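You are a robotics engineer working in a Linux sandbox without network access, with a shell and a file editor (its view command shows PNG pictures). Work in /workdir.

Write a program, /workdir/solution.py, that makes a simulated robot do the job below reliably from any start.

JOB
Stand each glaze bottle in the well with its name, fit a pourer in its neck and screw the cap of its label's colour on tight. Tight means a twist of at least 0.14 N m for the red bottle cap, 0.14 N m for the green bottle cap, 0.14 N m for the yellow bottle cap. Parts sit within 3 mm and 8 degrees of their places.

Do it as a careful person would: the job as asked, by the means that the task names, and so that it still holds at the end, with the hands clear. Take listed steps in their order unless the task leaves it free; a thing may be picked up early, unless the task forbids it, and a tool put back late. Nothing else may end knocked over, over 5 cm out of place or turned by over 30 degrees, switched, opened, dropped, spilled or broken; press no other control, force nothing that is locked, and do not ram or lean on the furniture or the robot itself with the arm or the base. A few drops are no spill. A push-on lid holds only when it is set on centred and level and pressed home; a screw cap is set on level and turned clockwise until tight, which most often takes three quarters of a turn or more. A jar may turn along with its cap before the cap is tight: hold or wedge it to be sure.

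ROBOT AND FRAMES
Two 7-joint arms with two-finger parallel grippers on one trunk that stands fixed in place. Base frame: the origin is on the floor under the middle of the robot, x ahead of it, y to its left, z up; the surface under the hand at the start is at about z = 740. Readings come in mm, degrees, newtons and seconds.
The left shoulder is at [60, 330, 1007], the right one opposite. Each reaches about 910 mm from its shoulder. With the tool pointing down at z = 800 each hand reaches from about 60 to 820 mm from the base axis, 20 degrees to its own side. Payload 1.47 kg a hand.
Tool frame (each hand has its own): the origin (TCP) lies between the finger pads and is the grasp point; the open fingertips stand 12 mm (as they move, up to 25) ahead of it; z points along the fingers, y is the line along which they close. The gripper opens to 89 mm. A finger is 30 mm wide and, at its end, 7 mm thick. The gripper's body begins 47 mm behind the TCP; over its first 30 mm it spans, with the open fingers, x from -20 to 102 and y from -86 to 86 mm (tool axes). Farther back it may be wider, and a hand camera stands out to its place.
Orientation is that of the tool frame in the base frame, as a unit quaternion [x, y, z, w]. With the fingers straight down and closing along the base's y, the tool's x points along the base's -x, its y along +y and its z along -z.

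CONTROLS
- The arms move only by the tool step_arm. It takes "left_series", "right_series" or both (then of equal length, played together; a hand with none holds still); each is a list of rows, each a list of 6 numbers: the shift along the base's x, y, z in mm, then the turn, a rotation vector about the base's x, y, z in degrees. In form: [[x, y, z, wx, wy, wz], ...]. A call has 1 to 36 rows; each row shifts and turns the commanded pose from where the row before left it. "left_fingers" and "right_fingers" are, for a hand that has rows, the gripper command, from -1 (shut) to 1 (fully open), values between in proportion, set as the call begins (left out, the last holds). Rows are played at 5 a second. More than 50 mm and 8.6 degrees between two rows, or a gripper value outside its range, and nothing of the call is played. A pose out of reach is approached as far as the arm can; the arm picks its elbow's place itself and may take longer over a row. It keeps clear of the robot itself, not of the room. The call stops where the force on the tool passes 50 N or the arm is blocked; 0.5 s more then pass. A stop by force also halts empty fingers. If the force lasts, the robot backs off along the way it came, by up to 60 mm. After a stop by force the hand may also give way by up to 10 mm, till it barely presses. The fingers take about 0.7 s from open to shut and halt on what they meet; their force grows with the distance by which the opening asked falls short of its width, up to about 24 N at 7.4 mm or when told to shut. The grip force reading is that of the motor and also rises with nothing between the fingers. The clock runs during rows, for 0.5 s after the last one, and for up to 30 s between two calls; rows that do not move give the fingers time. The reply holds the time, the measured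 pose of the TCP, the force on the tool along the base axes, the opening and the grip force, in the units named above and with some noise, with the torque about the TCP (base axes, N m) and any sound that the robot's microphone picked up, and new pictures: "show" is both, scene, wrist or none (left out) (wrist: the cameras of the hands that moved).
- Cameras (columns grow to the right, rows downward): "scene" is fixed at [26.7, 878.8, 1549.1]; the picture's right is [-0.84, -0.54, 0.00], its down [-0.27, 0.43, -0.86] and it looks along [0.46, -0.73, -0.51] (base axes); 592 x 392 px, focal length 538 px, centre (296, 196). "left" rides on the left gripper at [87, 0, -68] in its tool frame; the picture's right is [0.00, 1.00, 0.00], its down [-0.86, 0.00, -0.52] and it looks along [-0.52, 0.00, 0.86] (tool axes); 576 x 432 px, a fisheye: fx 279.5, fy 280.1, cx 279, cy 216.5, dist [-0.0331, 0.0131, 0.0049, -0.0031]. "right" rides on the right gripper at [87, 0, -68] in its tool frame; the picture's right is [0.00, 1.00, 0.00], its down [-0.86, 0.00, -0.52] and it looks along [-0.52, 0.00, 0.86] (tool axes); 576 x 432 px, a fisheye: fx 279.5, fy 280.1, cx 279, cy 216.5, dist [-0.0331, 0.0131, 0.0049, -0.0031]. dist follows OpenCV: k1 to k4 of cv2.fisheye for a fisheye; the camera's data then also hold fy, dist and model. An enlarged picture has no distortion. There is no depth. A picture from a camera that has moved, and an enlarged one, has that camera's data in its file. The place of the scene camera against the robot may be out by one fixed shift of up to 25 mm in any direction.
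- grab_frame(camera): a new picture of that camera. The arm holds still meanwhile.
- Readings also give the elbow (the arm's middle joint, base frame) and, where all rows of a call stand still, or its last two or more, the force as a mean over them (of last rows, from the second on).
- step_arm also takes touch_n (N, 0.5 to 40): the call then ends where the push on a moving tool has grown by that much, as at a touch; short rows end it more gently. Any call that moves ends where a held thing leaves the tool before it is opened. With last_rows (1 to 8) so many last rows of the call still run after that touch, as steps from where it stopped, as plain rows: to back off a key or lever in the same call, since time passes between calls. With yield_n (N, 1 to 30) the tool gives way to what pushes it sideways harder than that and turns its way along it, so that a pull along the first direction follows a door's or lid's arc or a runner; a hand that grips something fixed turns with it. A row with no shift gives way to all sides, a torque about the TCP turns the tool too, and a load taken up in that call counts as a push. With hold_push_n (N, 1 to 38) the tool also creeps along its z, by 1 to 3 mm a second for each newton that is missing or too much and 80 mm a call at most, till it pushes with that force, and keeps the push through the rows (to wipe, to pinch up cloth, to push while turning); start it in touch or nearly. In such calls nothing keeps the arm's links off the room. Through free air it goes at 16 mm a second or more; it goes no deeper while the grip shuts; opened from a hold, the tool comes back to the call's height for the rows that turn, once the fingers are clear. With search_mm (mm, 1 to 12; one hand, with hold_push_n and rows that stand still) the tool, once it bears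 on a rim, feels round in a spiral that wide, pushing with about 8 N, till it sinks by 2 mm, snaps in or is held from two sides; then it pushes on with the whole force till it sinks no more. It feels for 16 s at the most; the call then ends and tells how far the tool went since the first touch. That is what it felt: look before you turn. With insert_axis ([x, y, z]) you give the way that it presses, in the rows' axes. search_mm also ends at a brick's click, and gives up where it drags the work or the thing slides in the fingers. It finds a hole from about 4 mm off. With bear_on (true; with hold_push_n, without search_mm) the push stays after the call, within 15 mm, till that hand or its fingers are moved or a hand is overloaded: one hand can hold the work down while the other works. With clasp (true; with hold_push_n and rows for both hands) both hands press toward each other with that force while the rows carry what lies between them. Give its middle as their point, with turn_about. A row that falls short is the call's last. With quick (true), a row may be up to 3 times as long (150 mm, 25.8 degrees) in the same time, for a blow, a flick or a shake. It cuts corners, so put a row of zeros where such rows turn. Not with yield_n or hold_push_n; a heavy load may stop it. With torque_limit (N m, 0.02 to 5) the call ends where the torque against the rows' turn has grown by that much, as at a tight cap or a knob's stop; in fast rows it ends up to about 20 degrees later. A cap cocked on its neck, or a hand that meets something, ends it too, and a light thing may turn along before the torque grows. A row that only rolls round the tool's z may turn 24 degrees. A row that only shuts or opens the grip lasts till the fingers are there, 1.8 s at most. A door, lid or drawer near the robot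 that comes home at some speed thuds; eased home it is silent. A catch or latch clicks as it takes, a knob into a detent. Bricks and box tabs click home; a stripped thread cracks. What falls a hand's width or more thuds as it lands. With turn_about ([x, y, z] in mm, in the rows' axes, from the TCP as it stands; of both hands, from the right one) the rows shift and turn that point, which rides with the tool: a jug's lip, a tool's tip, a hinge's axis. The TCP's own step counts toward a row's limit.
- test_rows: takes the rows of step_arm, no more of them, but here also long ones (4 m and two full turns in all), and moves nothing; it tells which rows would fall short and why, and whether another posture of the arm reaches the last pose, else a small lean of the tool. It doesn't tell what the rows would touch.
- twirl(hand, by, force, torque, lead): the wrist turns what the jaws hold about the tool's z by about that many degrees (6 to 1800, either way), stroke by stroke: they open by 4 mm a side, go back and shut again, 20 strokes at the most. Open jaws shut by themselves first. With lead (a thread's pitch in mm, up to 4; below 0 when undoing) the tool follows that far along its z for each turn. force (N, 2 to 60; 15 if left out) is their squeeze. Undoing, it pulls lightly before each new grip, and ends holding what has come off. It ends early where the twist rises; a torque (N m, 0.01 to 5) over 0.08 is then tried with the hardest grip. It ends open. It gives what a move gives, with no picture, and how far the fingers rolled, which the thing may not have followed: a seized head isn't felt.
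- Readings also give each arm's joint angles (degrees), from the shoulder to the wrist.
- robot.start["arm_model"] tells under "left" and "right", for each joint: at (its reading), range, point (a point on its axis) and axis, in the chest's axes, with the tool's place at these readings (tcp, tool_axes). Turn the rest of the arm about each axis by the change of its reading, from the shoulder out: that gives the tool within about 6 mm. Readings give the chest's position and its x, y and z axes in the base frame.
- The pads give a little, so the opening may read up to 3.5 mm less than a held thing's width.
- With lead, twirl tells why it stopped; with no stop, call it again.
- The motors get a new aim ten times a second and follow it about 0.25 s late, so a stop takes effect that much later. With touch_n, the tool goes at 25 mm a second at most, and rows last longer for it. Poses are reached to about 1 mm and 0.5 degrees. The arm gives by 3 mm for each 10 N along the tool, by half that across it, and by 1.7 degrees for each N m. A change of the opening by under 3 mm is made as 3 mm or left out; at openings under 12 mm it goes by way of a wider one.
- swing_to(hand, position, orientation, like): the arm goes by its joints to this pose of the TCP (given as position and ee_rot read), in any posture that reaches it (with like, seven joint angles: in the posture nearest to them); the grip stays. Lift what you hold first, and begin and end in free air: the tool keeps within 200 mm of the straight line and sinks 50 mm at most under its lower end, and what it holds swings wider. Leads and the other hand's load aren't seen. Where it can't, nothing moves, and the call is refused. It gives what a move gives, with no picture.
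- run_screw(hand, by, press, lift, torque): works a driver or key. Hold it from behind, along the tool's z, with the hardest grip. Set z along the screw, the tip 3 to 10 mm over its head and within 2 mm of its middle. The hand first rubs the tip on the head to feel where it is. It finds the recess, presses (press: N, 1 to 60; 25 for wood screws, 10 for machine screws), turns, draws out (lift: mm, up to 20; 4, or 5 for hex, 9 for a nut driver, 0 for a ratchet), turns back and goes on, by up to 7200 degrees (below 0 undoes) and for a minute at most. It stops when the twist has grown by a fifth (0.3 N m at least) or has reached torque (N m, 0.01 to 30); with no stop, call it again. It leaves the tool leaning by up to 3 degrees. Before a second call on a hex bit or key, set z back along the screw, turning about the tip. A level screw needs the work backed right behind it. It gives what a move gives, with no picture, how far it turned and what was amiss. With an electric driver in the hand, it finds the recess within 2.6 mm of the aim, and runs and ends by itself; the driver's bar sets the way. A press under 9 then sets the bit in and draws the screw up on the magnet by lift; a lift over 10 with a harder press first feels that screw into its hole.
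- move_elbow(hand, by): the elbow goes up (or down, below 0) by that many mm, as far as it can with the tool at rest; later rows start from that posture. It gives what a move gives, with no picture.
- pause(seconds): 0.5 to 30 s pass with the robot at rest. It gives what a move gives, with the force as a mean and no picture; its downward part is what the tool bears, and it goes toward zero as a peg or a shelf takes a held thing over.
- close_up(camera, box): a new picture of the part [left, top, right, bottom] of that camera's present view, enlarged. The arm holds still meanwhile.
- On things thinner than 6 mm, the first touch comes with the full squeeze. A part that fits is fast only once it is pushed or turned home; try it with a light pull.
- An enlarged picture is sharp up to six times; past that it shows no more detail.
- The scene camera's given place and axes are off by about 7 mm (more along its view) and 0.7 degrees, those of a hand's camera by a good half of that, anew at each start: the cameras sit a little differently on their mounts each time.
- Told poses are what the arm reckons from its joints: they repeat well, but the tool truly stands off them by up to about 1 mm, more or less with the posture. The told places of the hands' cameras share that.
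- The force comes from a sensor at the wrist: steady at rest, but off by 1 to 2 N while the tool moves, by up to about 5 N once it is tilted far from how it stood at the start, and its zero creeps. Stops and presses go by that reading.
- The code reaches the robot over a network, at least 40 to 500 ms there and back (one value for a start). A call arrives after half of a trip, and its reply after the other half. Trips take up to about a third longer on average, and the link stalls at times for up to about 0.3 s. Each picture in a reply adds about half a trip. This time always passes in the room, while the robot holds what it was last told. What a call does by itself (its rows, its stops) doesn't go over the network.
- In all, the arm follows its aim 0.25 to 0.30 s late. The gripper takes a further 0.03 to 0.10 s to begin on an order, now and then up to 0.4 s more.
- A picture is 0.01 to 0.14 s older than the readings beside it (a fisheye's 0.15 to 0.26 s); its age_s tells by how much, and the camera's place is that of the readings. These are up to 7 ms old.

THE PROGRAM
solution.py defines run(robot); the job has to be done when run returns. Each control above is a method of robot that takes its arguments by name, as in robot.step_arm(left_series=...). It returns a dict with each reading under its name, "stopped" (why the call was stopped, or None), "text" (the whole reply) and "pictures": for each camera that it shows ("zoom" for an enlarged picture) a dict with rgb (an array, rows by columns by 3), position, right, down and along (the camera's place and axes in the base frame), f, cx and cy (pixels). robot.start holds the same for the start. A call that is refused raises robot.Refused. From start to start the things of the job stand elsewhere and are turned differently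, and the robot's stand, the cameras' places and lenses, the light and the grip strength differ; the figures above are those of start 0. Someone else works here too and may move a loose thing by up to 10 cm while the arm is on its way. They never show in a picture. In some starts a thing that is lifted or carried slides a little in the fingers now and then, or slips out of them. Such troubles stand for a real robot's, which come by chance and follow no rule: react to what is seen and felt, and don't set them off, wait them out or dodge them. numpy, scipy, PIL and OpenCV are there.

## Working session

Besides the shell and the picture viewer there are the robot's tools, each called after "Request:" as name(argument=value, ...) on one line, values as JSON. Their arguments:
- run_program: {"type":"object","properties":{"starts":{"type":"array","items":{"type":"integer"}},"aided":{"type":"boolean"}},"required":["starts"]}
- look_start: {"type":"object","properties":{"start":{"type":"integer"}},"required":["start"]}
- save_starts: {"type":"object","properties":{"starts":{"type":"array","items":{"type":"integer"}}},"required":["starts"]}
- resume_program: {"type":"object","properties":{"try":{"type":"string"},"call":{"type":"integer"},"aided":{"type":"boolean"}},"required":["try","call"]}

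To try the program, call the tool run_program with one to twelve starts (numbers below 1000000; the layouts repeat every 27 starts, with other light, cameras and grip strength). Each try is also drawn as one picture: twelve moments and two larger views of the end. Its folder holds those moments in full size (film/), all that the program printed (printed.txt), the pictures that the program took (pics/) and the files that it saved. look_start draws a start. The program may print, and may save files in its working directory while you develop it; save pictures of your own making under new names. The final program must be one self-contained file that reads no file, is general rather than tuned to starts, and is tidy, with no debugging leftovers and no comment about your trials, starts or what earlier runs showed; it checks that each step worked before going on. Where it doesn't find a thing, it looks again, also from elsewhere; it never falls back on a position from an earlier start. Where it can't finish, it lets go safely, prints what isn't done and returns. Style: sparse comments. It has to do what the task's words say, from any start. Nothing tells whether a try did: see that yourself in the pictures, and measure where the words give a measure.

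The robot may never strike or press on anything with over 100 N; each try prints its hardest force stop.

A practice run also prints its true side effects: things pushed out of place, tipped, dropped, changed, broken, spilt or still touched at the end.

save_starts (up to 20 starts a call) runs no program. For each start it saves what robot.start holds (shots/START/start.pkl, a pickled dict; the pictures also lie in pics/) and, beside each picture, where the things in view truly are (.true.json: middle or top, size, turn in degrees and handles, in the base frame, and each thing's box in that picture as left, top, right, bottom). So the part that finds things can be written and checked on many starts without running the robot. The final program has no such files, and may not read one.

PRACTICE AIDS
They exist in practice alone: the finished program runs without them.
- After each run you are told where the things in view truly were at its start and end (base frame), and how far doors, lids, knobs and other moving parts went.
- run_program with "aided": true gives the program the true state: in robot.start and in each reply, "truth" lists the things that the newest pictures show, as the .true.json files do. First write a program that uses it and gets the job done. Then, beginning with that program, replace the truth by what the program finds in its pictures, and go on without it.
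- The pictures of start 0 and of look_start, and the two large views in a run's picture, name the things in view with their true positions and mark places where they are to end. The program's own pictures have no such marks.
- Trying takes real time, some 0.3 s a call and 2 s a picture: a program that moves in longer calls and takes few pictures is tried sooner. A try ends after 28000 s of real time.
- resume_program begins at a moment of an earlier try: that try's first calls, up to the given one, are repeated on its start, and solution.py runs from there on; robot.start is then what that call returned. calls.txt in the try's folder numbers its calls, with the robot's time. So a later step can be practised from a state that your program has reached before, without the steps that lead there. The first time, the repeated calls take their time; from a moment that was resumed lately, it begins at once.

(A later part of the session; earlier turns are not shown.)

```bash
cd /workdir && cat src/50_hand.py
```

```text
# ---------------------------------------------------------------- the room and the hands

class Setback(Exception):
    """A step did not work; it may be tried again."""


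@dataclass
class Room:
    rack: np.ndarray = None
    wells: dict = field(default_factory=dict)
    wall: float = None
    leaflet: np.ndarray = None
    parts: list = field(default_factory=list)
    last_seen: dict = field(default_factory=dict)

    def known(self, kind, colour=None):
        return [part for part in self.parts if part.kind is kind and part.colour == colour]

    def lose(self, part):
        self.parts = [other for other in self.parts if other is not part]
        self.last_seen[part.kind, part.colour] = np.array([*part.middle[:2], TABLE])

    def loose_layer(self, without=()):
        """The layer over the table in which a loose part may turn up if somebody moves it."""
        tops = [part.kind.height for part in self.parts if not part.seated and part not in without]
        return Solid(pose((700, 0, TABLE)), 520, 1500, 0, -1000, max(tops, default=0.0))

    def solids(self, without=()):
        solids = [Solid(pose((700, 0, TABLE)), 520, 1500, 0, -100, -8)]
        if self.rack is not None:
            solids.append(Solid(self.rack, *RACK_HALF, 0, -RACK_HEIGHT, 0))
            solids.append(Solid(self.rack, 12, RACK_HALF[1] + 26, 0, -RACK_HEIGHT, 6 - RACK_HEIGHT))
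        if self.wall is not None:
            # Wall, pier, sill, window and its handle: x from, x to, how far out of the wall, z from, z to.
            for near, far, out, low, high in ((-900, 600, 0, -100, 250), (-15, 600, 0, 0, 1200),
                                              (-900, 35, 40, 205, 255), (-900, 0, -72, 0, 1200),
                                              (-510, -440, -25, 535, 700)):
                middle = pose(((near + far) / 2, out - self.wall - 200, 0))
                solids.append(Solid(self.rack @ middle, (far - near) / 2, 200, 0, low, high))
        if self.leaflet is not None:
            solids.append(Solid(self.leaflet @ pose(rotation=turn(y=30)) @ pose((40, 0, 0)), 42, 211, 0, -60, 306))
            solids.append(Solid(self.leaflet @ pose((160, 0, 0)), 35, 211, 0, 0, 200))
            solids.append(Solid(self.leaflet @ pose((400, 0, 0)), 200, 1500, 0, 0, 1200))
        for part in self.parts:
            if part not in without:
                solids += part.solids()
        return solids


def loaded_hand(kind, held):
    bulk = np.array(kind.bulk, float)
    return np.r_[hand_balls(kind.width), np.c_[place(held, bulk[:, :3]), bulk[:, 3]]]


class Hand:
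    """One arm with its gripper and camera. It works while the other one is parked."""

    def __init__(self, robot, name, room):
        self.robot, self.name, self.room = robot, name, room
        self.reading = robot.start
        self.linkage = Linkage(robot.start, name)
        picture = robot.start["pictures"][name]
        self.mount = self.told_mount = np.linalg.inv(self.tool) @ camera_pose(picture)
        self.first_view = View(picture, self.tool, self.mount)
        self.parking = self.read("joint angles")
        self.steady = False
        self.other = self.rack = self.part = self.held = None

    def read(self, key):
        return np.array(self.reading[f"{self.name}_{key}"])

    @property
    def tool(self):
        return tool_pose(self.reading, self.name)

    @property
    def width(self):
        return float(self.read("width"))

    def outward(self, point):
        return bearing(np.asarray(point)[:2] - self.linkage.shoulder[:2])

    def call(self, control, **arguments):
        try:
            self.reading = getattr(self.robot, control)(**arguments)
        except self.robot.Refused as refusal:
            raise Setback(refusal) from refusal
        self.steady = control == "pause"
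        if self.part:
            self.part.frame = self.tool @ self.held
            if self.width < 3:
                part, self.part = self.part, None
                self.room.lose(part)
                raise Setback(f"the {part} left the fingers")
        return self.reading["stopped"]

    def look(self, point, radius):
        """An enlarged picture of what lies within the radius around the point."""
        if not self.steady:
            self.call("pause", seconds=0.5)
        seen = local(self.tool @ self.mount, point)
        size = np.array(self.first_view.rgb.shape[1::-1])
        half = int(np.clip(self.first_view.focal[0] * np.arctan(radius / length(seen)), 48, 170))
        middle = np.clip(self.first_view.pixels(seen), half, size - half).astype(int)
        reply = self.robot.close_up(camera=self.name, box=np.r_[middle - half, middle + half].tolist())
        picture = reply["pictures"]["zoom"]
        # The camera's axes are told to more places than the tool's quaternion.
        tool = pose(self.tool[:3, 3], camera_pose(picture)[:3, :3] @ self.told_mount[:3, :3].T)
        return View(picture, tool, self.mount, self.width)

    def look_at(self, part):
        return self.look(place(part.frame, 0.62 * part.kind.height * UP), 0.4 * part.kind.height + 24)

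    def rows(self, rows, **options):
        return self.call("step_arm", **{self.name + "_series": np.asarray(rows).tolist()}, **options)

    def move(self, goal, step=20.0, **options):
        """Goes straight to the pose; returns why it stopped, if it did."""
        way = change(self.tool, goal)
        count = int(np.clip(np.ceil(max(length(way[:3]) / step, length(way[3:]) / 6)), 1, 36))
        return self.rows([way / count] * count, **options)

    def go(self, goal, **options):
        stopped = self.move(goal, **options)
        if stopped:
            self.call("pause", seconds=0.5)
            raise Setback(stopped)

    def align(self, goal, point=(0, 0, 0)):
        """Trims the tool's place till this point of its frame is where the goal has it."""
        for _ in range(4):
            miss = place(goal, point) - place(self.tool, point)
            if length(miss * (1, 1, 0.5)) < 0.5 or self.move(shifted(self.tool, miss), touch_n=8):
                break

    def grip(self, width):
        self.rows(np.zeros((2, 6)), **{self.name + "_fingers": float(np.clip(width / 44.5 - 1, -1, 1))})

    def obstacles(self, without=()):
        gripper = np.array(balls([0], (-35, 35), (-20, -75), 52) + balls([0], [0], (-140, -210), 62)
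                           + [(85, 0, -90, 32)])
        centres, radii = self.other.linkage.shape(self.other.parking[None], gripper)
        return (self.room.solids(without)
                + [Solid(pose(centre), 0, 0, radius, -radius, radius) for centre, radius in zip(centres[0], radii)])

    def margins(self, tools, width, solids):
        """The postures for the tool poses, and the room that each leaves beyond the least that is safe."""
        joints, reached = self.linkage.solve(tools)
        centres, radii = self.linkage.shape(joints, hand_balls(width))
        return joints, np.where(reached, np.min(distance(solids, centres) - 1.12 * radii - 1.5, 1), -np.inf)

    def route_margin(self, path, shape, solids):
        """By how much a way through these postures keeps more room than it should."""
        centres, radii = self.linkage.shape(path, shape)
        margin = np.inf
        for solid in solids:
            gaps = solid.distance(centres) - radii
            wanted = np.minimum(*(gaps[end] - 2 + 0.05 * length(centres - centres[end]) for end in (0, -1)))
            margin = min(margin, np.min(gaps - np.minimum(wanted, 18.0)))
        return margin

    def raised(self, tool, height):
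        """The pose lifted to the height and drawn in as far as reach demands, and its posture."""
        inward = unit((self.linkage.shoulder - tool[:3, 3]) * (1, 1, 0))
        poses = [shifted(tool, max(height - tool[2, 3], 0) * UP + by * inward) for by in range(0, 330, 10)]
        postures, reached = self.linkage.solve(poses)
        return poses[reached.argmax()], postures[reached.argmax()]

    def travel(self, goal):
        """Swings the empty hand to the pose, by way of higher postures where things are in the way."""
        def margin_by(*postures):
            stops = [self.read("joint angles"), *postures, joints]
            legs = [np.linspace(a, b, 6 + int(np.max(np.abs(b - a) * (1, 1, 1, 1, 1, 1, 0.25))))
                    for a, b in zip(stops, stops[1:])]
            return self.route_margin(np.concatenate(legs), hand_balls(self.width), solids)

        (joints,), (reached,) = self.linkage.solve([goal])
        if not reached:
            raise Setback(f"the {self.name} hand cannot reach {goal[:3, 3].round()}")
        solids = [*self.obstacles(), self.room.loose_layer()]
        best, margin = [], margin_by()
        for height in np.arange(min(self.tool[2, 3], goal[2, 3]) + 40, 1260, 50):
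            if margin >= 0:
                break
            first, middle, last = (self.raised(tool, height) for tool in (self.tool, self.rest_pose(25, 900), goal))
            for stops in ([first], [last], [first, last], [middle], [first, middle, last]):
                room = margin_by(*(posture for _, posture in stops)) if margin < 0 else margin
                if room > margin:
                    best, margin = stops, room
        if margin < -6:
            raise Setback(f"the {self.name} hand has no free way to {goal[:3, 3].round()}")
        for tool, posture in [*best, (goal, joints)]:
            stopped = self.call("swing_to", hand=self.name, position=tool[:3, 3].tolist(), like=posture.tolist(),
                                orientation=Rotation.from_matrix(tool[:3, :3]).as_quat().tolist())
            if stopped:
                raise Setback(stopped)

    def route(self, start, goal, part, held):
        """The poses through which straight lines take a held part to the goal; None if there are none."""
        solids, shape = self.obstacles([part]), loaded_hand(part.kind, held)
        clear = TABLE + self.room.loose_layer([part]).top + 20 + length(held[:3, 3])
        lifted = self.raised(start, start[2, 3] + 60)[0]
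        best, margin = None, -6.0
        for extra, detour in itertools.product((0, 40, 80, 130), (0, 120)):
            height = max(lifted[2, 3], goal[2, 3], clear) + extra
            first, last = self.raised(start, height)[0], self.raised(goal, height)[0]
            middle = between(first, last, 0.5)
            middle = shifted(middle, detour * unit((self.linkage.shoulder - middle[:3, 3]) * (1, 1, 0)))
            stops = [start, lifted, first, *[middle] * bool(detour), last, goal]
            path, reached = self.linkage.solve(
                [between(a, b, share) for a, b in zip(stops, stops[1:])
                 for share in np.linspace(0, 1, 2 + int(length(change(a, b)) / 10))])
            if reached.mean() > 0.9 and np.abs(np.diff(path, axis=0)).max() < 45:
                room = self.route_margin(path, shape, solids)
                if room > margin:
                    best, margin = stops[1:], room
            if margin >= 0:
                break
        return best

    def rest_pose(self, inward=5, height=1080.0):
        heading = self.linkage.sense * inward
        position = self.linkage.shoulder * (1, 1, 0) + turn(z=heading) @ (300, 0, height)
        return pose(position, pointing(heading))

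    def park(self):
        if length(change(self.tool, self.rest_pose())) > 10:
            self.travel(self.rest_pose())
        self.parking = self.read("joint angles")

    def overlook(self, point, height):
        """Holds the camera that high over the point, looking about straight down."""
        away = length(point[:2] - self.linkage.shoulder[:2])
        goals = []
        for short, aside, tilt in itertools.product((0, 50, 100, 160, 220, 300), (0, 5, 10, 16, 24), (25, 42)):
            rotation = pointing(self.outward(point) + self.linkage.sense * aside, tilt)
            eye = self.linkage.shoulder * (1, 1, 0) + (away - short) * unit(rotation[:, 0] * (1, 1, 0))
            goals.append(pose(eye + (TABLE + height) * UP - rotation @ self.mount[:3, 3], rotation))
        self.other.park()
        free = self.margins(goals, OPEN, self.obstacles())[1] > 10
        if not free.any():
            raise Setback(f"the {self.name} hand has no room over {point.round()}")
        self.travel(goals[free.argmax()])
        if self.width < OPEN - 5:
            self.grip(OPEN)

    def calibrate(self):
        """Finds the camera's true mount, and the rack as this arm reckons it, from views of the rack."""
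        def arrange(state):
            for view in views:
                view.frame = view.tool @ self.told_mount @ nudge(state[:6])
            return self.room.rack @ nudge(state[6:])

        middle = self.room.rack[:3, 3]
        heading = self.outward(middle)
        away = min(length((middle - self.linkage.shoulder)[:2]), 660)
        self.other.park()
        views = []
        for height in (205, 235):
            for roll, tilt, short, aside in ((-125, 0, 0, 0), (0, 5, 0, -70), (0, 42, 40, 0),
                                             (0, 12, 0, 70), (125, 0, 0, 0)):
                position = self.linkage.shoulder * (1, 1, 0) + turn(z=heading) @ (away - short, aside, TABLE + height)
                with suppress(Setback):
                    self.travel(pose(position, pointing(heading - self.linkage.sense * roll, tilt)))
                    views.append(self.look(middle, 140))
            rack, share = fit(views, rack_outline, arrange, (5, 5, 5, 0.6, 0.6, 0.6, 9, 9, 0.3, 0.1, 0.1, 1),
                              (10, 8, 5, 3, 2, 1.5, 1.5))
            note("calib", self.name, len(views), round(share, 2), rack[:3, 3], rotvec(rack[:3, :3]))
            if share > 0.6 and len(views) > 3:
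                self.mount, self.rack = np.linalg.inv(views[0].tool) @ views[0].frame, rack
                KEEP[self.name] = (self.mount, self.rack)
                self.room.rack = levelled(rack, TABLE + RACK_HEIGHT)
                self.room.wells = max([self.room.wells] + [read_wells(view, rack) for view in views], key=len)
                return
```

```bash
cd /workdir && cat src/30_fit.py src/40_parts.py
```

```text
# ---------------------------------------------------------------- fitting outlines to pictures
# An outline is an array of edge samples: point, direction along, direction outward, cue.

def edge_samples(points, along, outward, cue):
    return np.stack(np.broadcast_arrays(points, along, outward, cue), 1).astype(float)


def line(start, end, outward, cue, step=3.0):
    start, end = np.array(start, float), np.array(end, float)
    count = max(2, int(length(end - start) / step))
    shares = (np.arange(count) + 0.5) / count
    return edge_samples(start + np.outer(shares, end - start), unit(end - start), outward, cue)


def rectangle(centre, u, v, cue, step=3.0):
    centre, u, v = np.array([centre, u, v], float)
    return np.concatenate([line(centre + a - b, centre + a + b, unit(a), cue, step)
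                           for a, b in ((u, v), (-u, v), (v, u), (-v, u))])


def spokes(count):
    angles = (np.arange(count) + 0.5) * 2 * np.pi / count
    return np.c_[np.cos(angles), np.sin(angles), np.zeros(count)]


def circle(radius, z, cue, count=40):
    outward = spokes(count)
    return edge_samples(radius * outward + z * UP, np.cross(UP, outward), outward, cue)


def trace(view, frame, edges, reach):
    """Looks across each edge sample for the picture's edge, up to `reach` mm to either side."""
    seen = local(view.frame, place(frame, edges[:, 0]))
    rotation = view.frame[:3, :3].T @ frame[:3, :3]
    pixels = view.pixels(seen)
    along, outward = (unit(view.pixels(seen + 0.1 * edges[:, k] @ rotation.T) - pixels) for k in (1, 2))
    normal = along[:, ::-1] * (1, -1)
    normal *= np.where(np.sum(normal * outward, 1, keepdims=True) < 0, -1, 1)
    scale = view.focal[0] / np.median(length(seen))
    span = int(reach * scale) + 3
    steps = np.arange(-span, span + 1.0)
    probes = pixels[:, None] + steps[:, None] * normal[:, None]
    colours = sum(view.colours_at(probes + side * along[:, None]) for side in (-1.5, 0, 1.5)) / 3
    drop = -ndimage.gaussian_filter1d(colours, 1.0, axis=1, order=1, mode="nearest")
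    cues = edges[:, None, 3]
    slope = np.where(cues.any(-1), np.sum(drop * cues, -1), 0.6 * length(drop))
    slope /= colours.max(2).mean(1, keepdims=True) + 20
    best = 1 + np.argmax((slope * (1 - 0.5 * (steps / span) ** 2))[:, 1:-1], 1)
    before, peak, after = (slope[np.arange(len(edges)), best + k] for k in (-1, 0, 1))
    offset = steps[best] + np.clip((after - before) / (4 * peak - 2 * before - 2 * after + 1e-9), -1, 1)
    return pixels + offset[:, None] * normal, normal / scale, peak > 0.02


def fit(views, outline, arrange, slack, reaches, solids=()):
    """Adjusts a state till the outline lies on the pictures' edges.

    arrange(state) gives the thing's pose and may move the views; slack tells how far each
    number may be off. Returns the pose and the share of the outline that was found.
    """
    def misses(state):
        frame = arrange(state)
        return np.concatenate([np.sum((view.pixels(local(view.frame, place(frame, points))) - at) * normal, 1)
                               for view, points, at, normal, _ in traces])

    slack = np.array(slack, float)
    state = np.zeros(len(slack))
    for reach in reaches:
        frame, traces = arrange(state), []
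        for view in views:
            edges = outline(local(frame, view.eye))
            points = place(frame, edges[:, 0])
            edges = edges[view.shows(points) & in_sight(points, view.eye, solids)]
            if len(edges) >= 8:
                traces.append((view, edges[:, 0], *trace(view, frame, edges, reach)))
        if not traces:
            return frame, 0.0
        found = np.concatenate([entry[-1] for entry in traces])
        miss = misses(state)
        jacobian = np.array([misses(state + 0.01 * axis) - miss for axis in np.eye(len(slack))]).T / 0.01
        step = np.zeros(len(slack))
        for spread in (1.0, 0.5, 0.3, 0.2, 0.2):
            weight = 3.0 * found / (1 + ((miss + jacobian @ step) / (spread * reach + 0.1)) ** 2) ** 2
            step = -np.linalg.solve((jacobian.T * weight) @ jacobian + np.diag(slack ** -2),
                                    jacobian.T @ (weight * miss) + state / slack ** 2)
        state = state + step
    share = np.mean(found & (np.abs(misses(state)) < 0.5 * reaches[-1]))
    return arrange(state), share


def facing(edges, eye):
    """Which edge samples have the eye on their outer side."""
    return np.sum((eye - edges[:, 0]) * edges[:, 2], 1) > 0


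def rack_outline(eye):
    border = rectangle((0, 0, 0), (RACK_HALF[0], 0, 0), (0, RACK_HALF[1], 0), WARM, 6)
    wells = [rectangle((0, y, 0), (WELL_HALF, 0, 0), (0, WELL_HALF, 0), -BRIGHT) for y in WELL_PLACES]
    return np.concatenate([border[~facing(border, eye)], *wells])


def table_tint(view):
    points = mesh(view.eye[:2] - 250, view.eye[:2] + 250, 6.0, TABLE)
    tints = tint(view.colours(points))[view.shows(points)]
    plain = (np.abs(tints[:, 1] - 0.13) < 0.11) & (np.abs(tints[:, 2] - 0.22) < 0.2) & (tints[:, 0] > 3.6)
    return np.median(tints[plain], 0) if plain.sum() > 50 else np.array([4.7, 0.12, 0.21])


def find_rack(view):
    """The pose of the middle of the rack's top, and how well it matches."""
    step = 4.0
    points = mesh((200, -700), (950, 600), step, TABLE + RACK_HEIGHT)
    light, red, yellow = np.moveaxis(tint(view.colours(points)) - table_tint(view), -1, 0)
    wood = (yellow > 0.35) & (red > 0.05) & (red < 0.55) & (light > -0.25)
    wood = np.where(view.shows(points), wood, 0.3).astype(np.float32)
    window = mesh((-160, -160), (161, 161), step, 0.0)
    best = (0.0, np.eye(4))
    for yaw in range(-30, 31, 5):
        x, y, _ = np.moveaxis(np.abs(window @ turn(z=yaw)), -1, 0)
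        top = (x < RACK_HALF[0]) & (y < RACK_HALF[1])
        wells = top & (x < WELL_HALF) & (np.abs(wrap(y, WELL_PLACES[0])) < WELL_HALF)
        around = (x < RACK_HALF[0] + 20) & (y < RACK_HALF[1] + 20) & ~top
        top &= ~wells
        kernel = top / top.sum() - 0.6 * wells / wells.sum() - 0.4 * around / around.sum()
        score = cv2.filter2D(wood, -1, kernel.astype(np.float32))
        if score.max() > best[0]:
            best = (score.max(), pose(points[np.unravel_index(score.argmax(), score.shape)], turn(z=yaw)))
    fits = [fit([view], rack_outline, lambda state: best[1] @ pose((0, y, 0)) @ nudge(state),
                (9, 9, 5, 0.3, 0.3, 3), (10, 7, 4, 2.5)) for y in WELL_PLACES]
    return max(fits, key=lambda result: result[1])


def find_wall(view, rack):
    """How far to the rack's right the brown table meets the green wall; None if not seen."""
    step, band = 2.0, 20
    strip = mesh((-200, -750), (300, -200), step, -RACK_HEIGHT)
    points = place(rack, strip)
    shown = view.shows(points)
    redness = np.clip(tint(view.colours(points))[..., 1] - table_tint(view)[1], -0.2, 0.05)
    profile = (redness * shown).sum(0) / np.maximum(shown.sum(0), 1)
    rise = np.convolve(profile, np.r_[np.ones(band), -np.ones(band)] / band, "same")
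    rise *= ndimage.minimum_filter1d(shown.sum(0), 2 * band, mode="constant") > 30
    return -strip[0, rise.argmax(), 1] if rise.max() > 0.06 else None


def find_leaflet(views, rack):
    """The pose of the middle of the leaflet's lower front edge; None if not seen."""
    step = 3.0
    points = place(rack, mesh((100, -380), (460, 380), step, -RACK_HEIGHT))
    shown = np.array([view.shows(points) for view in views])
    white = np.array([blueness(tint(view.colours(points)) - table_tint(view)) > 0.25 for view in views])
    white = (((white & shown).sum(0) + 0.05) / (shown.sum(0) + 0.1)).astype(np.float32)
    window = mesh((-90, -246), (91, 247), step, 0.0)
    best = (0.4, None)
    for yaw in np.arange(-15, 15.1, 1.0):
        x, y, _ = np.moveaxis(window @ turn(z=yaw), -1, 0)
        sheet = (x > 0) & (x < 12) & (np.abs(y) < LEAFLET_HALF)
        around = (x > -12) & (x < 12) & (np.abs(y) < LEAFLET_HALF + 25) & ~sheet
        score = cv2.filter2D(white, -1, (sheet / sheet.sum() - around / around.sum()).astype(np.float32))
        if score.max() > best[0]:
            best = (score.max(), pose(points[np.unravel_index(score.argmax(), score.shape)],
                                      rack[:3, :3] @ turn(z=yaw)))
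    return best[1]


def nearest_tint(view, points, tints):
    seen = np.median(tint(view.colours(points)).reshape(-1, 3), 0) - table_tint(view)
    return min(tints, key=lambda name: length(seen - tints[name]))


def read_wells(view, rack):
    """The place of each well along the rack, by the colour of its name plate."""
    plates = {"red": (-0.3, 1.2, -0.2), "green": (0.0, -0.55, 0.8), "yellow": (0.55, 0.1, 1.4)}
    return {nearest_tint(view, place(rack, mesh((-44, y - 27), (-29, y + 28), 2.0, 0.0)), plates): y
            for y in WELL_PLACES}


# ---------------------------------------------------------------- the parts
# A part's frame is at the middle of its foot, with z toward its top.

GLAZE_CUE = {"red": np.array([0.2, -0.8, 0.0]), "green": WARM, "yellow": HUE["red"]}
GLAZE_TINT = {"red": (-1.2, 0.95, 0.55), "green": (0.0, 0.25, 2.1), "yellow": (-0.4, 1.15, 1.35)}


def drum(lower, upper, cue, eye, count=48, swell=0.0):
    """The silhouette of a round body between two rims (radius, z); its side swells past rounded rims."""
    edges = []
    for (radius, z), end in ((lower, -1), (upper, 1)):
        rim = circle(radius, z, cue, count)
        near = facing(rim, eye)
        rim[near, 2] = end * UP
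        edges.append(rim[near != (end * (eye[2] - z) > 0)])
    if length(eye[:2]) > lower[0] + 0.2 * abs(eye[2]):
        spread = np.degrees(np.arccos(lower[0] / length(eye[:2])))
        for side in (turn(z=bearing(eye) + sign * spread)[:, 0] for sign in (-1, 1)):
            edges.append(line(*((radius + swell) * side + z * UP for radius, z in (lower, upper)), side, cue, 2))
    return np.concatenate(edges)


def bottle_outline(colour, eye):
    middle, half, rounding = 49 * UP, np.array([20.0, 20.0, 46.0]), 2.9
    faces = np.r_[np.eye(3), -np.eye(3)]
    slant = [unit(eye - middle - (half + rounding) * normal) @ normal for normal in faces]
    edges = [drum((15.5, 110.5), (15.5, 112.5), -WARM, eye), drum((11.8, 126), (11.8, 127.8), ANY, eye, 30)]
    if eye[2] > 135:
        edges.append(circle(9.05, 128, ANY, 48))
    for a, b in itertools.permutations(range(6), 2):
        corner, along = middle + half * (faces[a] + faces[b]), np.cross(faces[a], faces[b]) * half
        if slant[a] > 0 >= slant[b] and along.any():
            across = np.cross(unit(along), unit(eye - corner))
            corner = corner + rounding * unit(across)
            cue = GLAZE_CUE[colour] if slant[a] > 0.75 else ANY
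            edges.append(line(corner - along, corner + along, across, cue, 3 / length(across) ** 2))
    for normal, seen in zip(faces, slant):
        if seen > 0.25 and not normal[2]:
            face, across = 23.2 * normal, 18.5 * np.cross(UP, normal)
            band = rectangle(face + 84.6 * UP, across, 8.2 * UP, HUE[colour], 2.5)
            edges += [rectangle(face + 60.5 * UP, across, 15.8 * UP, (-0.3, 0.3, 0.8), 2.5),
                      band[band[:, 2, 2] > -0.5]]
    return np.concatenate(edges)


def pourer_outline(colour, eye):
    hole = [circle(2.75, 24, -BRIGHT, 40)] if unit(eye - 24 * UP)[2] > 0.1 else []
    return np.concatenate([*hole, drum((6.45, 12), (5.87, 23.5), ANY, eye, 24),
                           drum((11.95, 9), (11.95, 12), ANY, eye), drum((8.3, 0.5), (8.3, 9), ANY, eye, 30, 0.4)])


def cap_outline(colour, eye):
    edges = drum((16.7, 0.55), (16.7, 34.35), HUE[colour], eye, 60, 0.23)
    edges[edges[:, 0, 2] > 34.3, 3] = ANY   # glare may take the colour from the top
    return edges


@dataclass(frozen=True, eq=False)
class Kind:
    name: str
    outline: object
    prisms: tuple
    bulk: list
    width: float    # where the fingers take it,
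    hold: float     # how high over its foot that is,
    depth: float    # how far behind the fingertips,
    floor: float    # how low a fingertip may come,
    run_in: float   # and from how far they close in
    entry: float    # how far it sinks from the rim of its place to its seat

    @property
    def height(self):
        return self.prisms[-1][-1]


BOTTLE = Kind("bottle", bottle_outline,
              ((21, 21, 2, 0, 98), (0, 0, 19, 98, 107), (0, 0, 15, 107, 113), (0, 0, 12, 113, 128)),
              balls((-13, 13), (-13, 13), (12, 37, 62, 87), 14) + [(0, 0, 115, 16)],
              width=46, hold=84, depth=14, floor=50, run_in=85, entry=WELL_DEPTH)
POURER = Kind("pourer", pourer_outline, ((0, 0, 8.5, 0, 9), (0, 0, 12, 9, 12), (0, 0, 6, 12, 24)),
              [(0, 0, 11, 13)], width=12, hold=19.2, depth=5, floor=14, run_in=50, entry=9)
CAP = Kind("cap", cap_outline, ((0, 0, 16.7, 0, 35),), balls((-7, 7), (-7, 7), (9, 26), 10),
           width=33.5, hold=22, depth=10, floor=3, run_in=55, entry=8.5)


@dataclass(eq=False)
class Part:
    kind: Kind
    colour: str
    frame: np.ndarray
    seated: bool = False

    def __str__(self):
        return f"{self.colour or 'white'} {self.kind.name}"

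    @property
    def middle(self):
        return place(self.frame, self.kind.height / 2 * UP)

    @property
    def top(self):
        return place(self.frame, self.kind.height * UP)

    def solids(self):
        return [Solid(self.frame, *prism) for prism in self.kind.prisms]

    def outline(self, eye):
        edges = self.kind.outline(self.colour, eye)
        return edges[in_sight(edges[:, 0], eye, [Solid(np.eye(4), *prism) for prism in self.kind.prisms])]

    def spins(self):
        """The turns about its own axis after which it looks the same."""
        return [pose(rotation=turn(z=angle)) for angle in range(0, 360, 90 if self.kind is BOTTLE else 15)]

    def fit(self, views, solids, slack, reach, axes=np.eye(3)):
        """Refines the pose, with that slack along and about the axes; returns the share of the outline found."""
        pivot = pose(place(self.frame, self.kind.hold * UP), axes)
        rest = np.linalg.inv(pivot) @ self.frame
        self.frame, share = fit(views, self.outline, lambda state: pivot @ nudge(state) @ rest,
                                np.maximum(slack, 0.003), (reach, 0.6 * reach, 1.5, 1.2, 1.2), solids)
        return share

    def fit_resting(self, views, solids, reach=4.0):
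        turnable = self.kind is BOTTLE or abs(self.frame[2, 2]) < 0.9
        return self.fit(views, solids, (reach, reach, 1, 0, 0, 12 * turnable), reach)

    def holds(self):
        """Tool poses, in the part's frame, in which the fingers take it."""
        kind, holds = self.kind, []
        for tilt in (0, 10, -10, 20, -20, 30, -30, 40, 50, 58) + (5, -5) * (kind is not BOTTLE):
            sine, cosine = np.abs(turn(y=tilt)[2, [0, 2]])
            lowest = kind.floor + kind.depth * cosine
            # How far from the pad's lower side the part is held; the slightest tilt serves close to a wall.
            inset = 22 if abs(tilt) == 5 else np.clip((kind.hold - lowest) / (sine + 1e-9), 6, 15)
            pad = np.array([np.sign(tilt) * (inset - 15), 0, fingertip(kind.width) - kind.depth])
            hold = pose(max(kind.hold, lowest + inset * sine) * UP, pointing(0, tilt)) @ pose(-pad)
            holds += [spin @ hold for spin in self.spins()]
        return np.array(holds)


def ring_means(image, inner, outer, step, sectors=1):
    """The image's mean over each sector of a ring around every pixel."""
    count = int(np.ceil(outer / step))
    offsets = mesh((-count, -count), (count + 1, count + 1), 1.0, 0.0) * step
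    ring = (length(offsets) >= inner) & (length(offsets) <= outer)
    sector = (bearing(offsets) % 360 * sectors / 360).astype(int)
    masks = [(ring & (sector == k)).astype(np.float32) for k in range(sectors)]
    return np.array([cv2.filter2D(image.astype(np.float32), -1, mask / mask.sum()) for mask in masks])


def hue_masks(tints):
    _, red, yellow = np.moveaxis(tints, -1, 0)
    return {"red": (red > 0.45) & (yellow < 0.2), "green": (red < -0.3) & (yellow > 0.15),
            "yellow": (yellow > 1.0) & (np.abs(red - 0.1) < 0.17)}


def sightings(view, kind, centre, radius):
    """Upright parts of this kind that the view seems to show near the centre, the likeliest first."""
    step = 1.5
    level = TABLE + (13 if kind is POURER else kind.height)
    points = mesh(centre[:2] - radius - 25, centre[:2] + radius + 25, step, level)
    shown = view.shows(points)
    tints = (tint(view.colours(points)) - table_tint(view)) * shown[..., None]
    blue = blueness(tints)
    if kind is CAP:
        scores = {colour: ring_means(mask, 0, 16, step)[0] - ring_means(mask, 19, 24, step)[0] - 0.55
                  for colour, mask in hue_masks(tints).items()}
    elif kind is POURER:
        around = np.sort(ring_means(blue, 17, 22, step, 6), 0)
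        dye = ring_means(np.abs(tints[..., 1] + 0.08), 0, 10, step)[0]
        scores = {None: ring_means(blue, 3, 10.5, step)[0] - np.maximum(around[-1], -0.6) - dye - 0.2}
    else:
        rim = ring_means(blue - 1.5 * np.maximum(tints[..., 1], -0.17), 9.7, 11.6, step, 6).min(0)
        bore = ring_means(blue + 2 * np.abs(tints[..., 1] + 0.2), 0, 7.5, step)[0]
        scores = {None: np.minimum(rim - bore - 0.25, rim + 0.1) - 0.1}
    shown &= length(points[..., :2] - centre[:2]) < radius
    found = []
    for colour, score in scores.items():
        score = cv2.GaussianBlur(score, (0, 0), 0.7)
        peaks = (score > 0) & (score == ndimage.maximum_filter(score, 21)) & shown
        found += [(value, Part(kind, colour, pose((*point[:2], TABLE))))
                  for value, point in zip(score[peaks], points[peaks])]
    return [part for _, part in sorted(found, key=lambda entry: -entry[0])]
```

```bash
cd /workdir && cat src/60_scout.py src/70_handler.py src/90_main.py
```

```text
# ---------------------------------------------------------------- finding things

class Scout:
    """Keeps the room's map: the rack, what stands around it, and the parts."""

    def __init__(self, hands, room):
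        self.left, self.right = self.hands = hands
        self.room = room

    def wide_views(self):
        yield self.right.first_view
        yield self.left.first_view
        for hand, inward in itertools.product((self.right, self.left), (5, 30)):
            with suppress(Setback):
                hand.other.park()
                hand.travel(hand.rest_pose(inward) @ pose(rotation=turn(y=50)))
                yield hand.look(place(hand.tool, 400 * UP), 400)

    def find_bench(self):
        room, views, best = self.room, [], 0.55
        for view in self.wide_views():
            views.append(view)
            rack, share = find_rack(view)
            if share > best:
                room.rack, best = levelled(rack, TABLE + RACK_HEIGHT), share
            if room.rack is not None:
                room.wall = next(filter(None, (find_wall(seen, room.rack) for seen in views)), None)
            note("bench", round(share, 2), rack[:3, 3], room.wall)
            if best > 0.85 and room.wall:
                break
        if room.rack is None:
            raise Setback("the rack is not in sight")

    def survey(self):
        room, views = self.room, []
        for hand in self.hands:
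            with suppress(Setback):
                hand.call("move_elbow", hand=hand.name, by=150)
        self.find_bench()
        self.left.park()
        for hand, spots in ((self.left, ((180, 160), (-60, 220))),
                            (self.right, ((-80, -40), (180, -40), (220, -280), (-50, -280)))):
            hand.calibrate()
            for spot in spots:
                point = place(room.rack, (*spot, -RACK_HEIGHT))
                with suppress(Setback):
                    hand.overlook(point, 470)
                    if spot[0] > 0:
                        views.append(hand.look(point, 400))
                        room.leaflet = find_leaflet(views, room.rack)
                    self.scan(hand, point, 250)
        KEEP["room"] = (room.rack, room.wells, room.wall, room.leaflet)
        if len(room.wells) < len(COLOURS):
            raise Setback("the names on the wells could not be read")
        for colour in COLOURS:
            with suppress(Setback):
                self.find(BOTTLE, colour)

    def scan(self, hand, centre, radius):
        """Notes the standing parts around the centre that are not known yet."""
        room, view = self.room, hand.look(centre, radius)
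        for kind in (BOTTLE, CAP, POURER):
            for part in sightings(view, kind, centre, radius)[:6]:
                solids = room.solids()
                new = distance(solids, part.frame[:3, 3] + 8 * UP) > 5 and in_sight(part.top[None], view.eye, solids)
                if new and self.confirm(hand, part, view):
                    for twin in room.known(kind, part.colour):
                        if part.colour and not twin.seated:
                            room.lose(twin)
                    room.parts.append(part)

    def confirm(self, hand, part, overview):
        view, solids = hand.look(part.top, part.kind.width + 20), self.room.solids()
        if part.kind is BOTTLE:
            near = spokes(24)[spokes(24) @ (view.eye - part.top) >= 0]
            part.colour = nearest_tint(overview, place(part.frame, 19 * near + 102 * UP), GLAZE_TINT)
            trials = [Part(BOTTLE, part.colour, part.frame @ pose(rotation=turn(z=yaw))) for yaw in range(0, 90, 18)]
            part.frame = max(trials, key=lambda trial: trial.fit_resting([view], solids)).frame
        share = part.fit_resting([view], solids, 6.0 if part.kind is POURER else 4.0)
        note("confirm", part, part.frame[:2, 3], round(bearing(part.frame[:3, 0])), round(share, 2))
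        return share > 0.5

    def lookouts(self, near):
        if near is not None:
            for offset in ((0, 0, 0), (-70, 80, 0), (-70, -80, 0)):
                yield near + offset
        for y, x in itertools.product((-320, -130, 60, 250), (-130, 50, 230)):
            yield place(self.room.rack, (x, y, -RACK_HEIGHT))

    def find(self, kind, colour=None):
        """The known parts of this kind and colour; looks around if there is none."""
        for point in self.lookouts(self.room.last_seen.get((kind, colour))):
            if self.room.known(kind, colour):
                break
            hand = min(self.hands, key=lambda hand: length(point - hand.linkage.shoulder))
            with suppress(Setback):
                hand.overlook(point, 400)
                self.scan(hand, point, 200)
        if not self.room.known(kind, colour):
            raise Setback(f"no {Part(kind, colour, None)} is in sight")
        return self.room.known(kind, colour)

    def locate(self, part, views):
        """Measures a resting part anew; the last view has to show that it is still there."""
        was, solids = part.frame, self.room.solids([part])
        share = part.fit_resting(views[-1:], solids)
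        if share < 0.38:
            note("locate", part, round(share, 2), part.frame[:3, 3], change(was, part.frame)[[0, 1, 5]])
            part.frame = was
            raise Setback(f"the {part} is not where it was")
        part.fit_resting(views, solids, 2.5)
        note("locate", part, round(share, 2), part.frame[:3, 3], change(was, part.frame)[[0, 1, 5]])
        return part.frame

    def measure_slide(self, hand):
        """Measures how far the held part has slid down in the fingers since it was last seen."""
        part, view = hand.part, hand.look_at(hand.part)
        kind, solids, expected = part.kind, self.room.solids([part]), view.tool @ hand.held
        frame, best = expected, 0.35
        for start in [*np.arange(0, kind.height - kind.hold + kind.depth, 4.5), -4.5]:
            trial = Part(kind, part.colour, shifted(expected, -start * UP))
            share = trial.fit([view], solids, (0.1, 1, 4, 0, 0, 0), 3.5, turn(z=bearing(view.tool[:3, 0])))
            if share > best:
                frame, best = trial.frame, share
            if best > 0.75:
                break
        note("slide", part, round(best, 2), change(expected, frame)[:3] @ turn(z=bearing(view.tool[:3, 0])))
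        KEEP.setdefault("holds", []).append((REC.n, kind.name, part.colour, hand.held))
        hand.held = np.linalg.inv(view.tool) @ frame
        part.frame = hand.tool @ hand.held
        return expected[2, 3] - frame[2, 3]

    def inspect(self, hand, part, view):
        """Measures place and lean of a part that was just let go, from that view and new ones."""
        expected, solids, start = part.frame, self.room.solids([part]), hand.tool
        for offset in ((0, 0, 0), (-25, 20, -25), (-25, -20, -25)):
            if any(offset):
                hand.go(start @ pose(offset))
            views = [view, view := hand.look_at(part)]
            part.frame = expected
            share = part.fit(views, solids, (2, 2, 3, 4, 4, 3 * (part.kind is BOTTLE)), 4.0)
            note("inspect", part, round(share, 2), change(expected, part.frame), part.middle)
            if share > 0.5:
                return
        part.frame = expected
        self.room.lose(part)
        raise Setback(f"the {part} is not where it was put")


# ---------------------------------------------------------------- taking and placing

@dataclass
class Grasp:
    cost: float
    hand: Hand
    hold: np.ndarray
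    opening: float


def run_up(kind, tools):
    """The way from a seat to where the held part waits; a small part waits aside, not to hide the neck."""
    aside = 0 if kind is BOTTLE else 70 - 25 * tools[..., 2, :1]
    return (kind.entry + 40) * UP - aside * np.cross(UP, tools[..., :3, 1])


class Handler:
    """Takes parts and puts them in their places."""

    def __init__(self, hands, room, scout):
        self.hands, self.room, self.scout = hands, room, scout

    def costs(self, hand, tools, opening, back, without):
        """How awkward each tool pose is, with the way back from it; infinite where it cannot be had."""
        solids = hand.obstacles(without)
        costs = 0.5 * np.array([180 - lean(tool) for tool in tools])
        least = np.full(len(tools), np.inf)
        for share in (0.0, 1.0, 0.5, 0.25):
            left = np.flatnonzero(least > 0)
            if len(left):
                goals = tools[left].copy()
                goals[:, :3, 3] += share * np.broadcast_to(back, (len(tools), 3))[left]
                joints, margins = hand.margins(goals, opening, solids)
                least[left] = np.minimum(least[left], margins)
                costs[left] += np.abs(joints[:, 4:]) @ (0.02, 0, 0.01)
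        return np.where(least > 0, costs + 3 * np.maximum(10 - least, 0), np.inf)

    def grasps(self, part, holds, without=()):
        """The ways to take the part, the easiest first."""
        kind, tools, grasps = part.kind, part.frame @ holds, []
        for hand, (spare, extra) in itertools.product(self.hands, ((22, 0), (10, 12))):
            if hand.rack is not None:
                costs = self.costs(hand, tools, kind.width + spare, -kind.run_in * tools[:, :3, 2], [part, *without])
                grasps += [Grasp(costs[k] + extra, hand, holds[k], kind.width + spare)
                           for k in np.flatnonzero(np.isfinite(costs))]
        return sorted(grasps, key=lambda grasp: grasp.cost)

    def placings(self, hand, part, held, seat, without):
        """The turns of the seat that the hand can serve, with their costs."""
        seats = seat @ np.array(part.spins())
        tools = seats @ np.linalg.inv(held)
        costs = self.costs(hand, tools, part.kind.width + 14, run_up(part.kind, tools), [part, *without])
        return [(costs[k], seats[k]) for k in np.argsort(costs) if np.isfinite(costs[k])]

    def delivery(self, hand, start, part, held, placings):
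        """The first of the placings to which there is a way: its cost, the seat and the way."""
        for cost, seat in placings[:3]:
            home = seat @ np.linalg.inv(held)
            stops = hand.route(start, shifted(home, run_up(part.kind, home)), part, held)
            if stops:
                return cost, seat, stops
        return np.inf, None, None

    def choose_grasp(self, part, seat, without):
        """The easiest grasp in which the part can also be put on the seat, or None."""
        def total(option):
            return option[0].cost + option[1][0][0]

        placings, options = {}, []
        for grasp in self.grasps(part, part.holds()):
            if len(options) >= 12 and grasp.cost > min(map(total, options)) / 2:
                break
            key = (grasp.hand.name, round(grasp.hold[2, 0], 2))
            if key not in placings:
                placings[key] = self.placings(grasp.hand, part, np.linalg.inv(grasp.hold), seat, without)
            if placings[key]:
                options.append((grasp, placings[key]))
        for grasp, ends in sorted(options, key=total)[:12]:
            if self.delivery(grasp.hand, part.frame @ grasp.hold, part, np.linalg.inv(grasp.hold), ends)[2]:
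                note("grasp", part, part.frame[:2, 3], grasp.hand.name, round(grasp.cost), round(ends[0][0]), "tilt", round(180 - lean(grasp.hold)), "open", grasp.opening)
                return grasp
        return None

    def free_spots(self, part, near):
        """Places on the table in front of the rack with room for the part, the nearest first."""
        points = place(self.room.rack, mesh((-220, -260), (-119, 200), 20.0, -RACK_HEIGHT).reshape(-1, 3))
        room = distance(self.room.solids([part])[1:], points + 10 * UP)
        spots = []
        for point in points[np.argsort(length(points - near) - 8 * np.minimum(room, 90))]:
            if len(spots) < 4 and all(length(point - spot) > 70 for spot in spots):
                spots.append(point)
        return [pose(spot) for spot in spots]

    def close_in(self, part, grasp):
        """Brings the open fingers around the part, looking at it on the way."""
        def aim(share):
            return part.frame @ grasp.hold @ pose(-share * part.kind.run_in * UP)

        hand, views = grasp.hand, []
        hand.other.park()
        hand.travel(aim(1))
        try:
            hand.grip(grasp.opening)
            for share in (1.0, 0.55, 0.0):
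                if views:
                    hand.go(aim(share), touch_n=6)
                views.append(hand.look_at(part))
                self.scout.locate(part, views)
            hand.align(aim(0))
        except Setback:
            hand.move(aim(1))
            if not part.seated:
                self.room.lose(part)
            raise

    def take(self, part, grasp):
        hand = grasp.hand
        self.close_in(part, grasp)
        hand.grip(0)
        if abs(hand.width - part.kind.width) > 3.5:
            self.let_go(hand, part)
            self.room.lose(part)
            raise Setback(f"the fingers missed the {part}")
        # The fingers centre and square the part; what is off in their own plane stays.
        error = change(np.eye(4), np.linalg.inv(hand.tool) @ part.frame @ grasp.hold)
        hand.part, hand.held = part, nudge(error * (1, 0, 1, 0, 1, 0)) @ np.linalg.inv(grasp.hold)

    def carry(self, hand, seat, without):
        """Takes the held part over the seat; returns the turn in which it is to sit there."""
        part = hand.part
        placings = self.placings(hand, part, hand.held, seat, without)
        _, end, stops = self.delivery(hand, hand.tool, part, hand.held, placings)
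        if not stops:
            raise Setback(f"there is no free way for the {part}")
        hand.go(stops[0], step=15)
        slide = max(self.scout.measure_slide(hand), 0)
        for stop in stops[1:]:
            stop = shifted(stop, slide * UP)
            if length(change(hand.tool, stop)) > 3:
                hand.go(stop)
        self.scout.measure_slide(hand)
        return np.linalg.inv(seat) @ end

    def lower(self, hand, seat):
        """Lowers the held part onto its seat, and feels for the way in if it bears on the rim."""
        def short():
            return part.frame[2, 3] > seat[2, 3] + 4.5

        part = hand.part
        home = seat @ np.linalg.inv(hand.held)
        above = shifted(home, (part.kind.entry + 5) * UP)
        hand.go(shifted(above, 22 * UP))
        if not hand.move(above, touch_n=8):
            hand.align(above, hand.held[:3, 3])
            hand.move(shifted(hand.tool, (home[2, 3] - 8 - hand.tool[2, 3]) * UP), step=2.5, touch_n=10)
        note("lower", part, change(seat, part.frame)[:3])
        if short():
            self.scout.measure_slide(hand)
        if short():
            hand.rows(np.zeros((2, 6)), hold_push_n=12, search_mm=3, insert_axis=[0, 0, -1])
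            self.scout.measure_slide(hand)
            note("searched", part, change(seat, part.frame)[:3])
        if short():
            hand.move(shifted(above, 50 * UP))
            raise Setback(f"the {part} does not go in")

    def let_go(self, hand, part):
        """Opens the fingers and draws them back; returns a close view of the part."""
        hand.part = None
        hand.grip(max(hand.width, part.kind.width) + 14)
        view = hand.look_at(part)
        hand.go(hand.tool @ pose(-part.kind.run_in * UP))
        return view

    def put(self, hand, seat, measure_seat=None, without=()):
        part = hand.part
        spin = self.carry(hand, seat, without)
        seat = (measure_seat(hand) if measure_seat else seat) @ spin
        self.lower(hand, seat)
        part.frame = seat
        self.scout.inspect(hand, part, self.let_go(hand, part))
        if length(part.middle - seat[:3, 3] - part.kind.height / 2 * UP) > 3 or lean(part.frame) > 6:
            raise Setback(f"the {part} does not sit right")

    def set_down(self, hand):
        """Puts what the hand holds on a free spot of the table."""
        for spot in self.free_spots(hand.part, hand.tool[:3, 3]) if hand.part else ():
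            if hand.part:
                with suppress(Setback):
                    self.put(hand, spot)

    def bring(self, part, seat, measure_seat, without=()):
        """Takes the part to its seat, by way of a free spot if no one grasp serves."""
        grasp = self.choose_grasp(part, seat, without)
        for spot in () if grasp else self.free_spots(part, part.middle):
            relay = None if grasp else self.choose_grasp(part, spot, ())
            if relay:
                note("RELAY", spot[:2, 3])
                self.take(part, relay)
                self.put(relay.hand, spot)
                grasp = self.choose_grasp(part, seat, without)
        if not grasp:
            raise Setback(f"no hand can take the {part} to its place")
        self.take(part, grasp)
        self.put(grasp.hand, seat, measure_seat, without)
        part.seated = True


# ---------------------------------------------------------------- the job

POURER_SEAT, CAP_REST, CAP_SEAT = 119.0, 122.5, 113.5   # heights of their feet over the bottle's
THREAD_PITCH = 3.0
TWIST = 0.25   # N m, well over what counts as tight
ATTEMPTS = 5


class Job:
    def __init__(self, robot):
        self.room = Room()
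        left, right = self.hands = [Hand(robot, name, self.room) for name in ("left", "right")]
        left.other, right.other = right, left
        self.scout = Scout(self.hands, self.room)
        self.handler = Handler(self.hands, self.room, self.scout)
        self.steps = {"stand it in its well": self.stand_bottle, "fit its pourer": self.fit_pourer,
                      "screw its cap on": self.screw_cap}
        self.to_do = {colour: list(self.steps) for colour in COLOURS}

    def well(self, rack, colour):
        return levelled(rack, rack[2, 3] - WELL_DEPTH) @ pose((0, self.room.wells[colour], 0))

    def stand_bottle(self, colour):
        def measure_seat(hand):
            rack, share = fit([hand.look(seat[:3, 3] + WELL_DEPTH * UP, 130)], rack_outline,
                              lambda state: hand.rack @ nudge(state), (1, 1, 0.1, 0.01, 0.01, 0.3), (2.5, 1.5),
                              self.room.solids())
            note("rack", round(share, 2), change(self.well(hand.rack, colour), self.well(rack, colour)))
            return self.well(rack if share > 0.5 else hand.rack, colour)

        seat = self.well(self.room.rack, colour)
        self.handler.bring(self.scout.find(BOTTLE, colour)[0], seat, measure_seat)

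    def fit_pourer(self, colour):
        def measure_seat(hand):
            return shifted(self.scout.locate(bottle, [hand.look(bottle.top, 25)]), POURER_SEAT * UP)

        bottle = self.room.known(BOTTLE, colour)[0]
        bottle.frame = levelled(bottle.frame, self.room.rack[2, 3] - WELL_DEPTH)
        pourer = min(self.scout.find(POURER), key=lambda part: length(part.middle - bottle.middle))
        self.handler.bring(pourer, shifted(bottle.frame, POURER_SEAT * UP), measure_seat, [bottle])
        pourer.colour = colour

    def screw_cap(self, colour):
        def measure_seat(hand):
            return levelled(self.scout.locate(pourer, [hand.look(pourer.middle, 25)]), floor + CAP_REST)

        stack = bottle, pourer = [self.room.known(kind, colour)[0] for kind in (BOTTLE, POURER)]
        cap, floor = self.scout.find(CAP, colour)[0], bottle.frame[2, 3]
        if not cap.seated:
            self.handler.bring(cap, shifted(bottle.frame, CAP_REST * UP), measure_seat, stack)
        cap.frame = levelled(cap.frame, cap.frame[2, 3])
        grasps = self.handler.grasps(cap, cap.holds()[:len(cap.spins())], stack)
        if not grasps:
            raise Setback(f"no hand can turn the {cap}")
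        hand = grasps[0].hand
        self.handler.close_in(cap, grasps[0])
        top = hand.tool[2, 3]
        for _ in range(3):
            stopped = hand.call("twirl", hand=hand.name, by=1200, force=15, torque=TWIST, lead=THREAD_PITCH)
            note("twirl", stopped, hand.reading["fingers rolled"], top - hand.tool[2, 3])
            if stopped:
                break
        cap.frame = levelled(cap.frame, floor + CAP_SEAT)
        view = hand.look_at(cap)
        hand.go(shifted(hand.tool, CAP.run_in * UP))
        self.scout.inspect(hand, cap, view)
        if "torque" not in (stopped or "") or cap.frame[2, 3] > floor + CAP_SEAT + 3.5:
            raise Setback(f"the {cap} is not tight")

    def work(self):
        self.scout.survey()
        for (name, step), _, colour in itertools.product(self.steps.items(), range(ATTEMPTS), COLOURS[::-1]):
            if self.to_do[colour][:1] == [name]:
                try:
                    note("STEP", name, colour)
                    step(colour)
                    self.to_do[colour].pop(0)
                except Setback as setback:
                    print(f"{FLAVOUR[colour]}: {setback}")
                    note("SETBACK", setback)
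                    for hand in self.hands:
                        self.handler.set_down(hand)

    def finish(self):
        for hand in self.hands:
            with suppress(Setback):
                hand.park()
        for colour, steps in self.to_do.items():
            if steps:
                print(f"Not done for the {FLAVOUR[colour]} bottle: {', '.join(steps)}.")


def run(robot):
    job = Job(robot)
    try:
        job.work()
    except Setback as setback:
        print(setback)
    job.finish()
```

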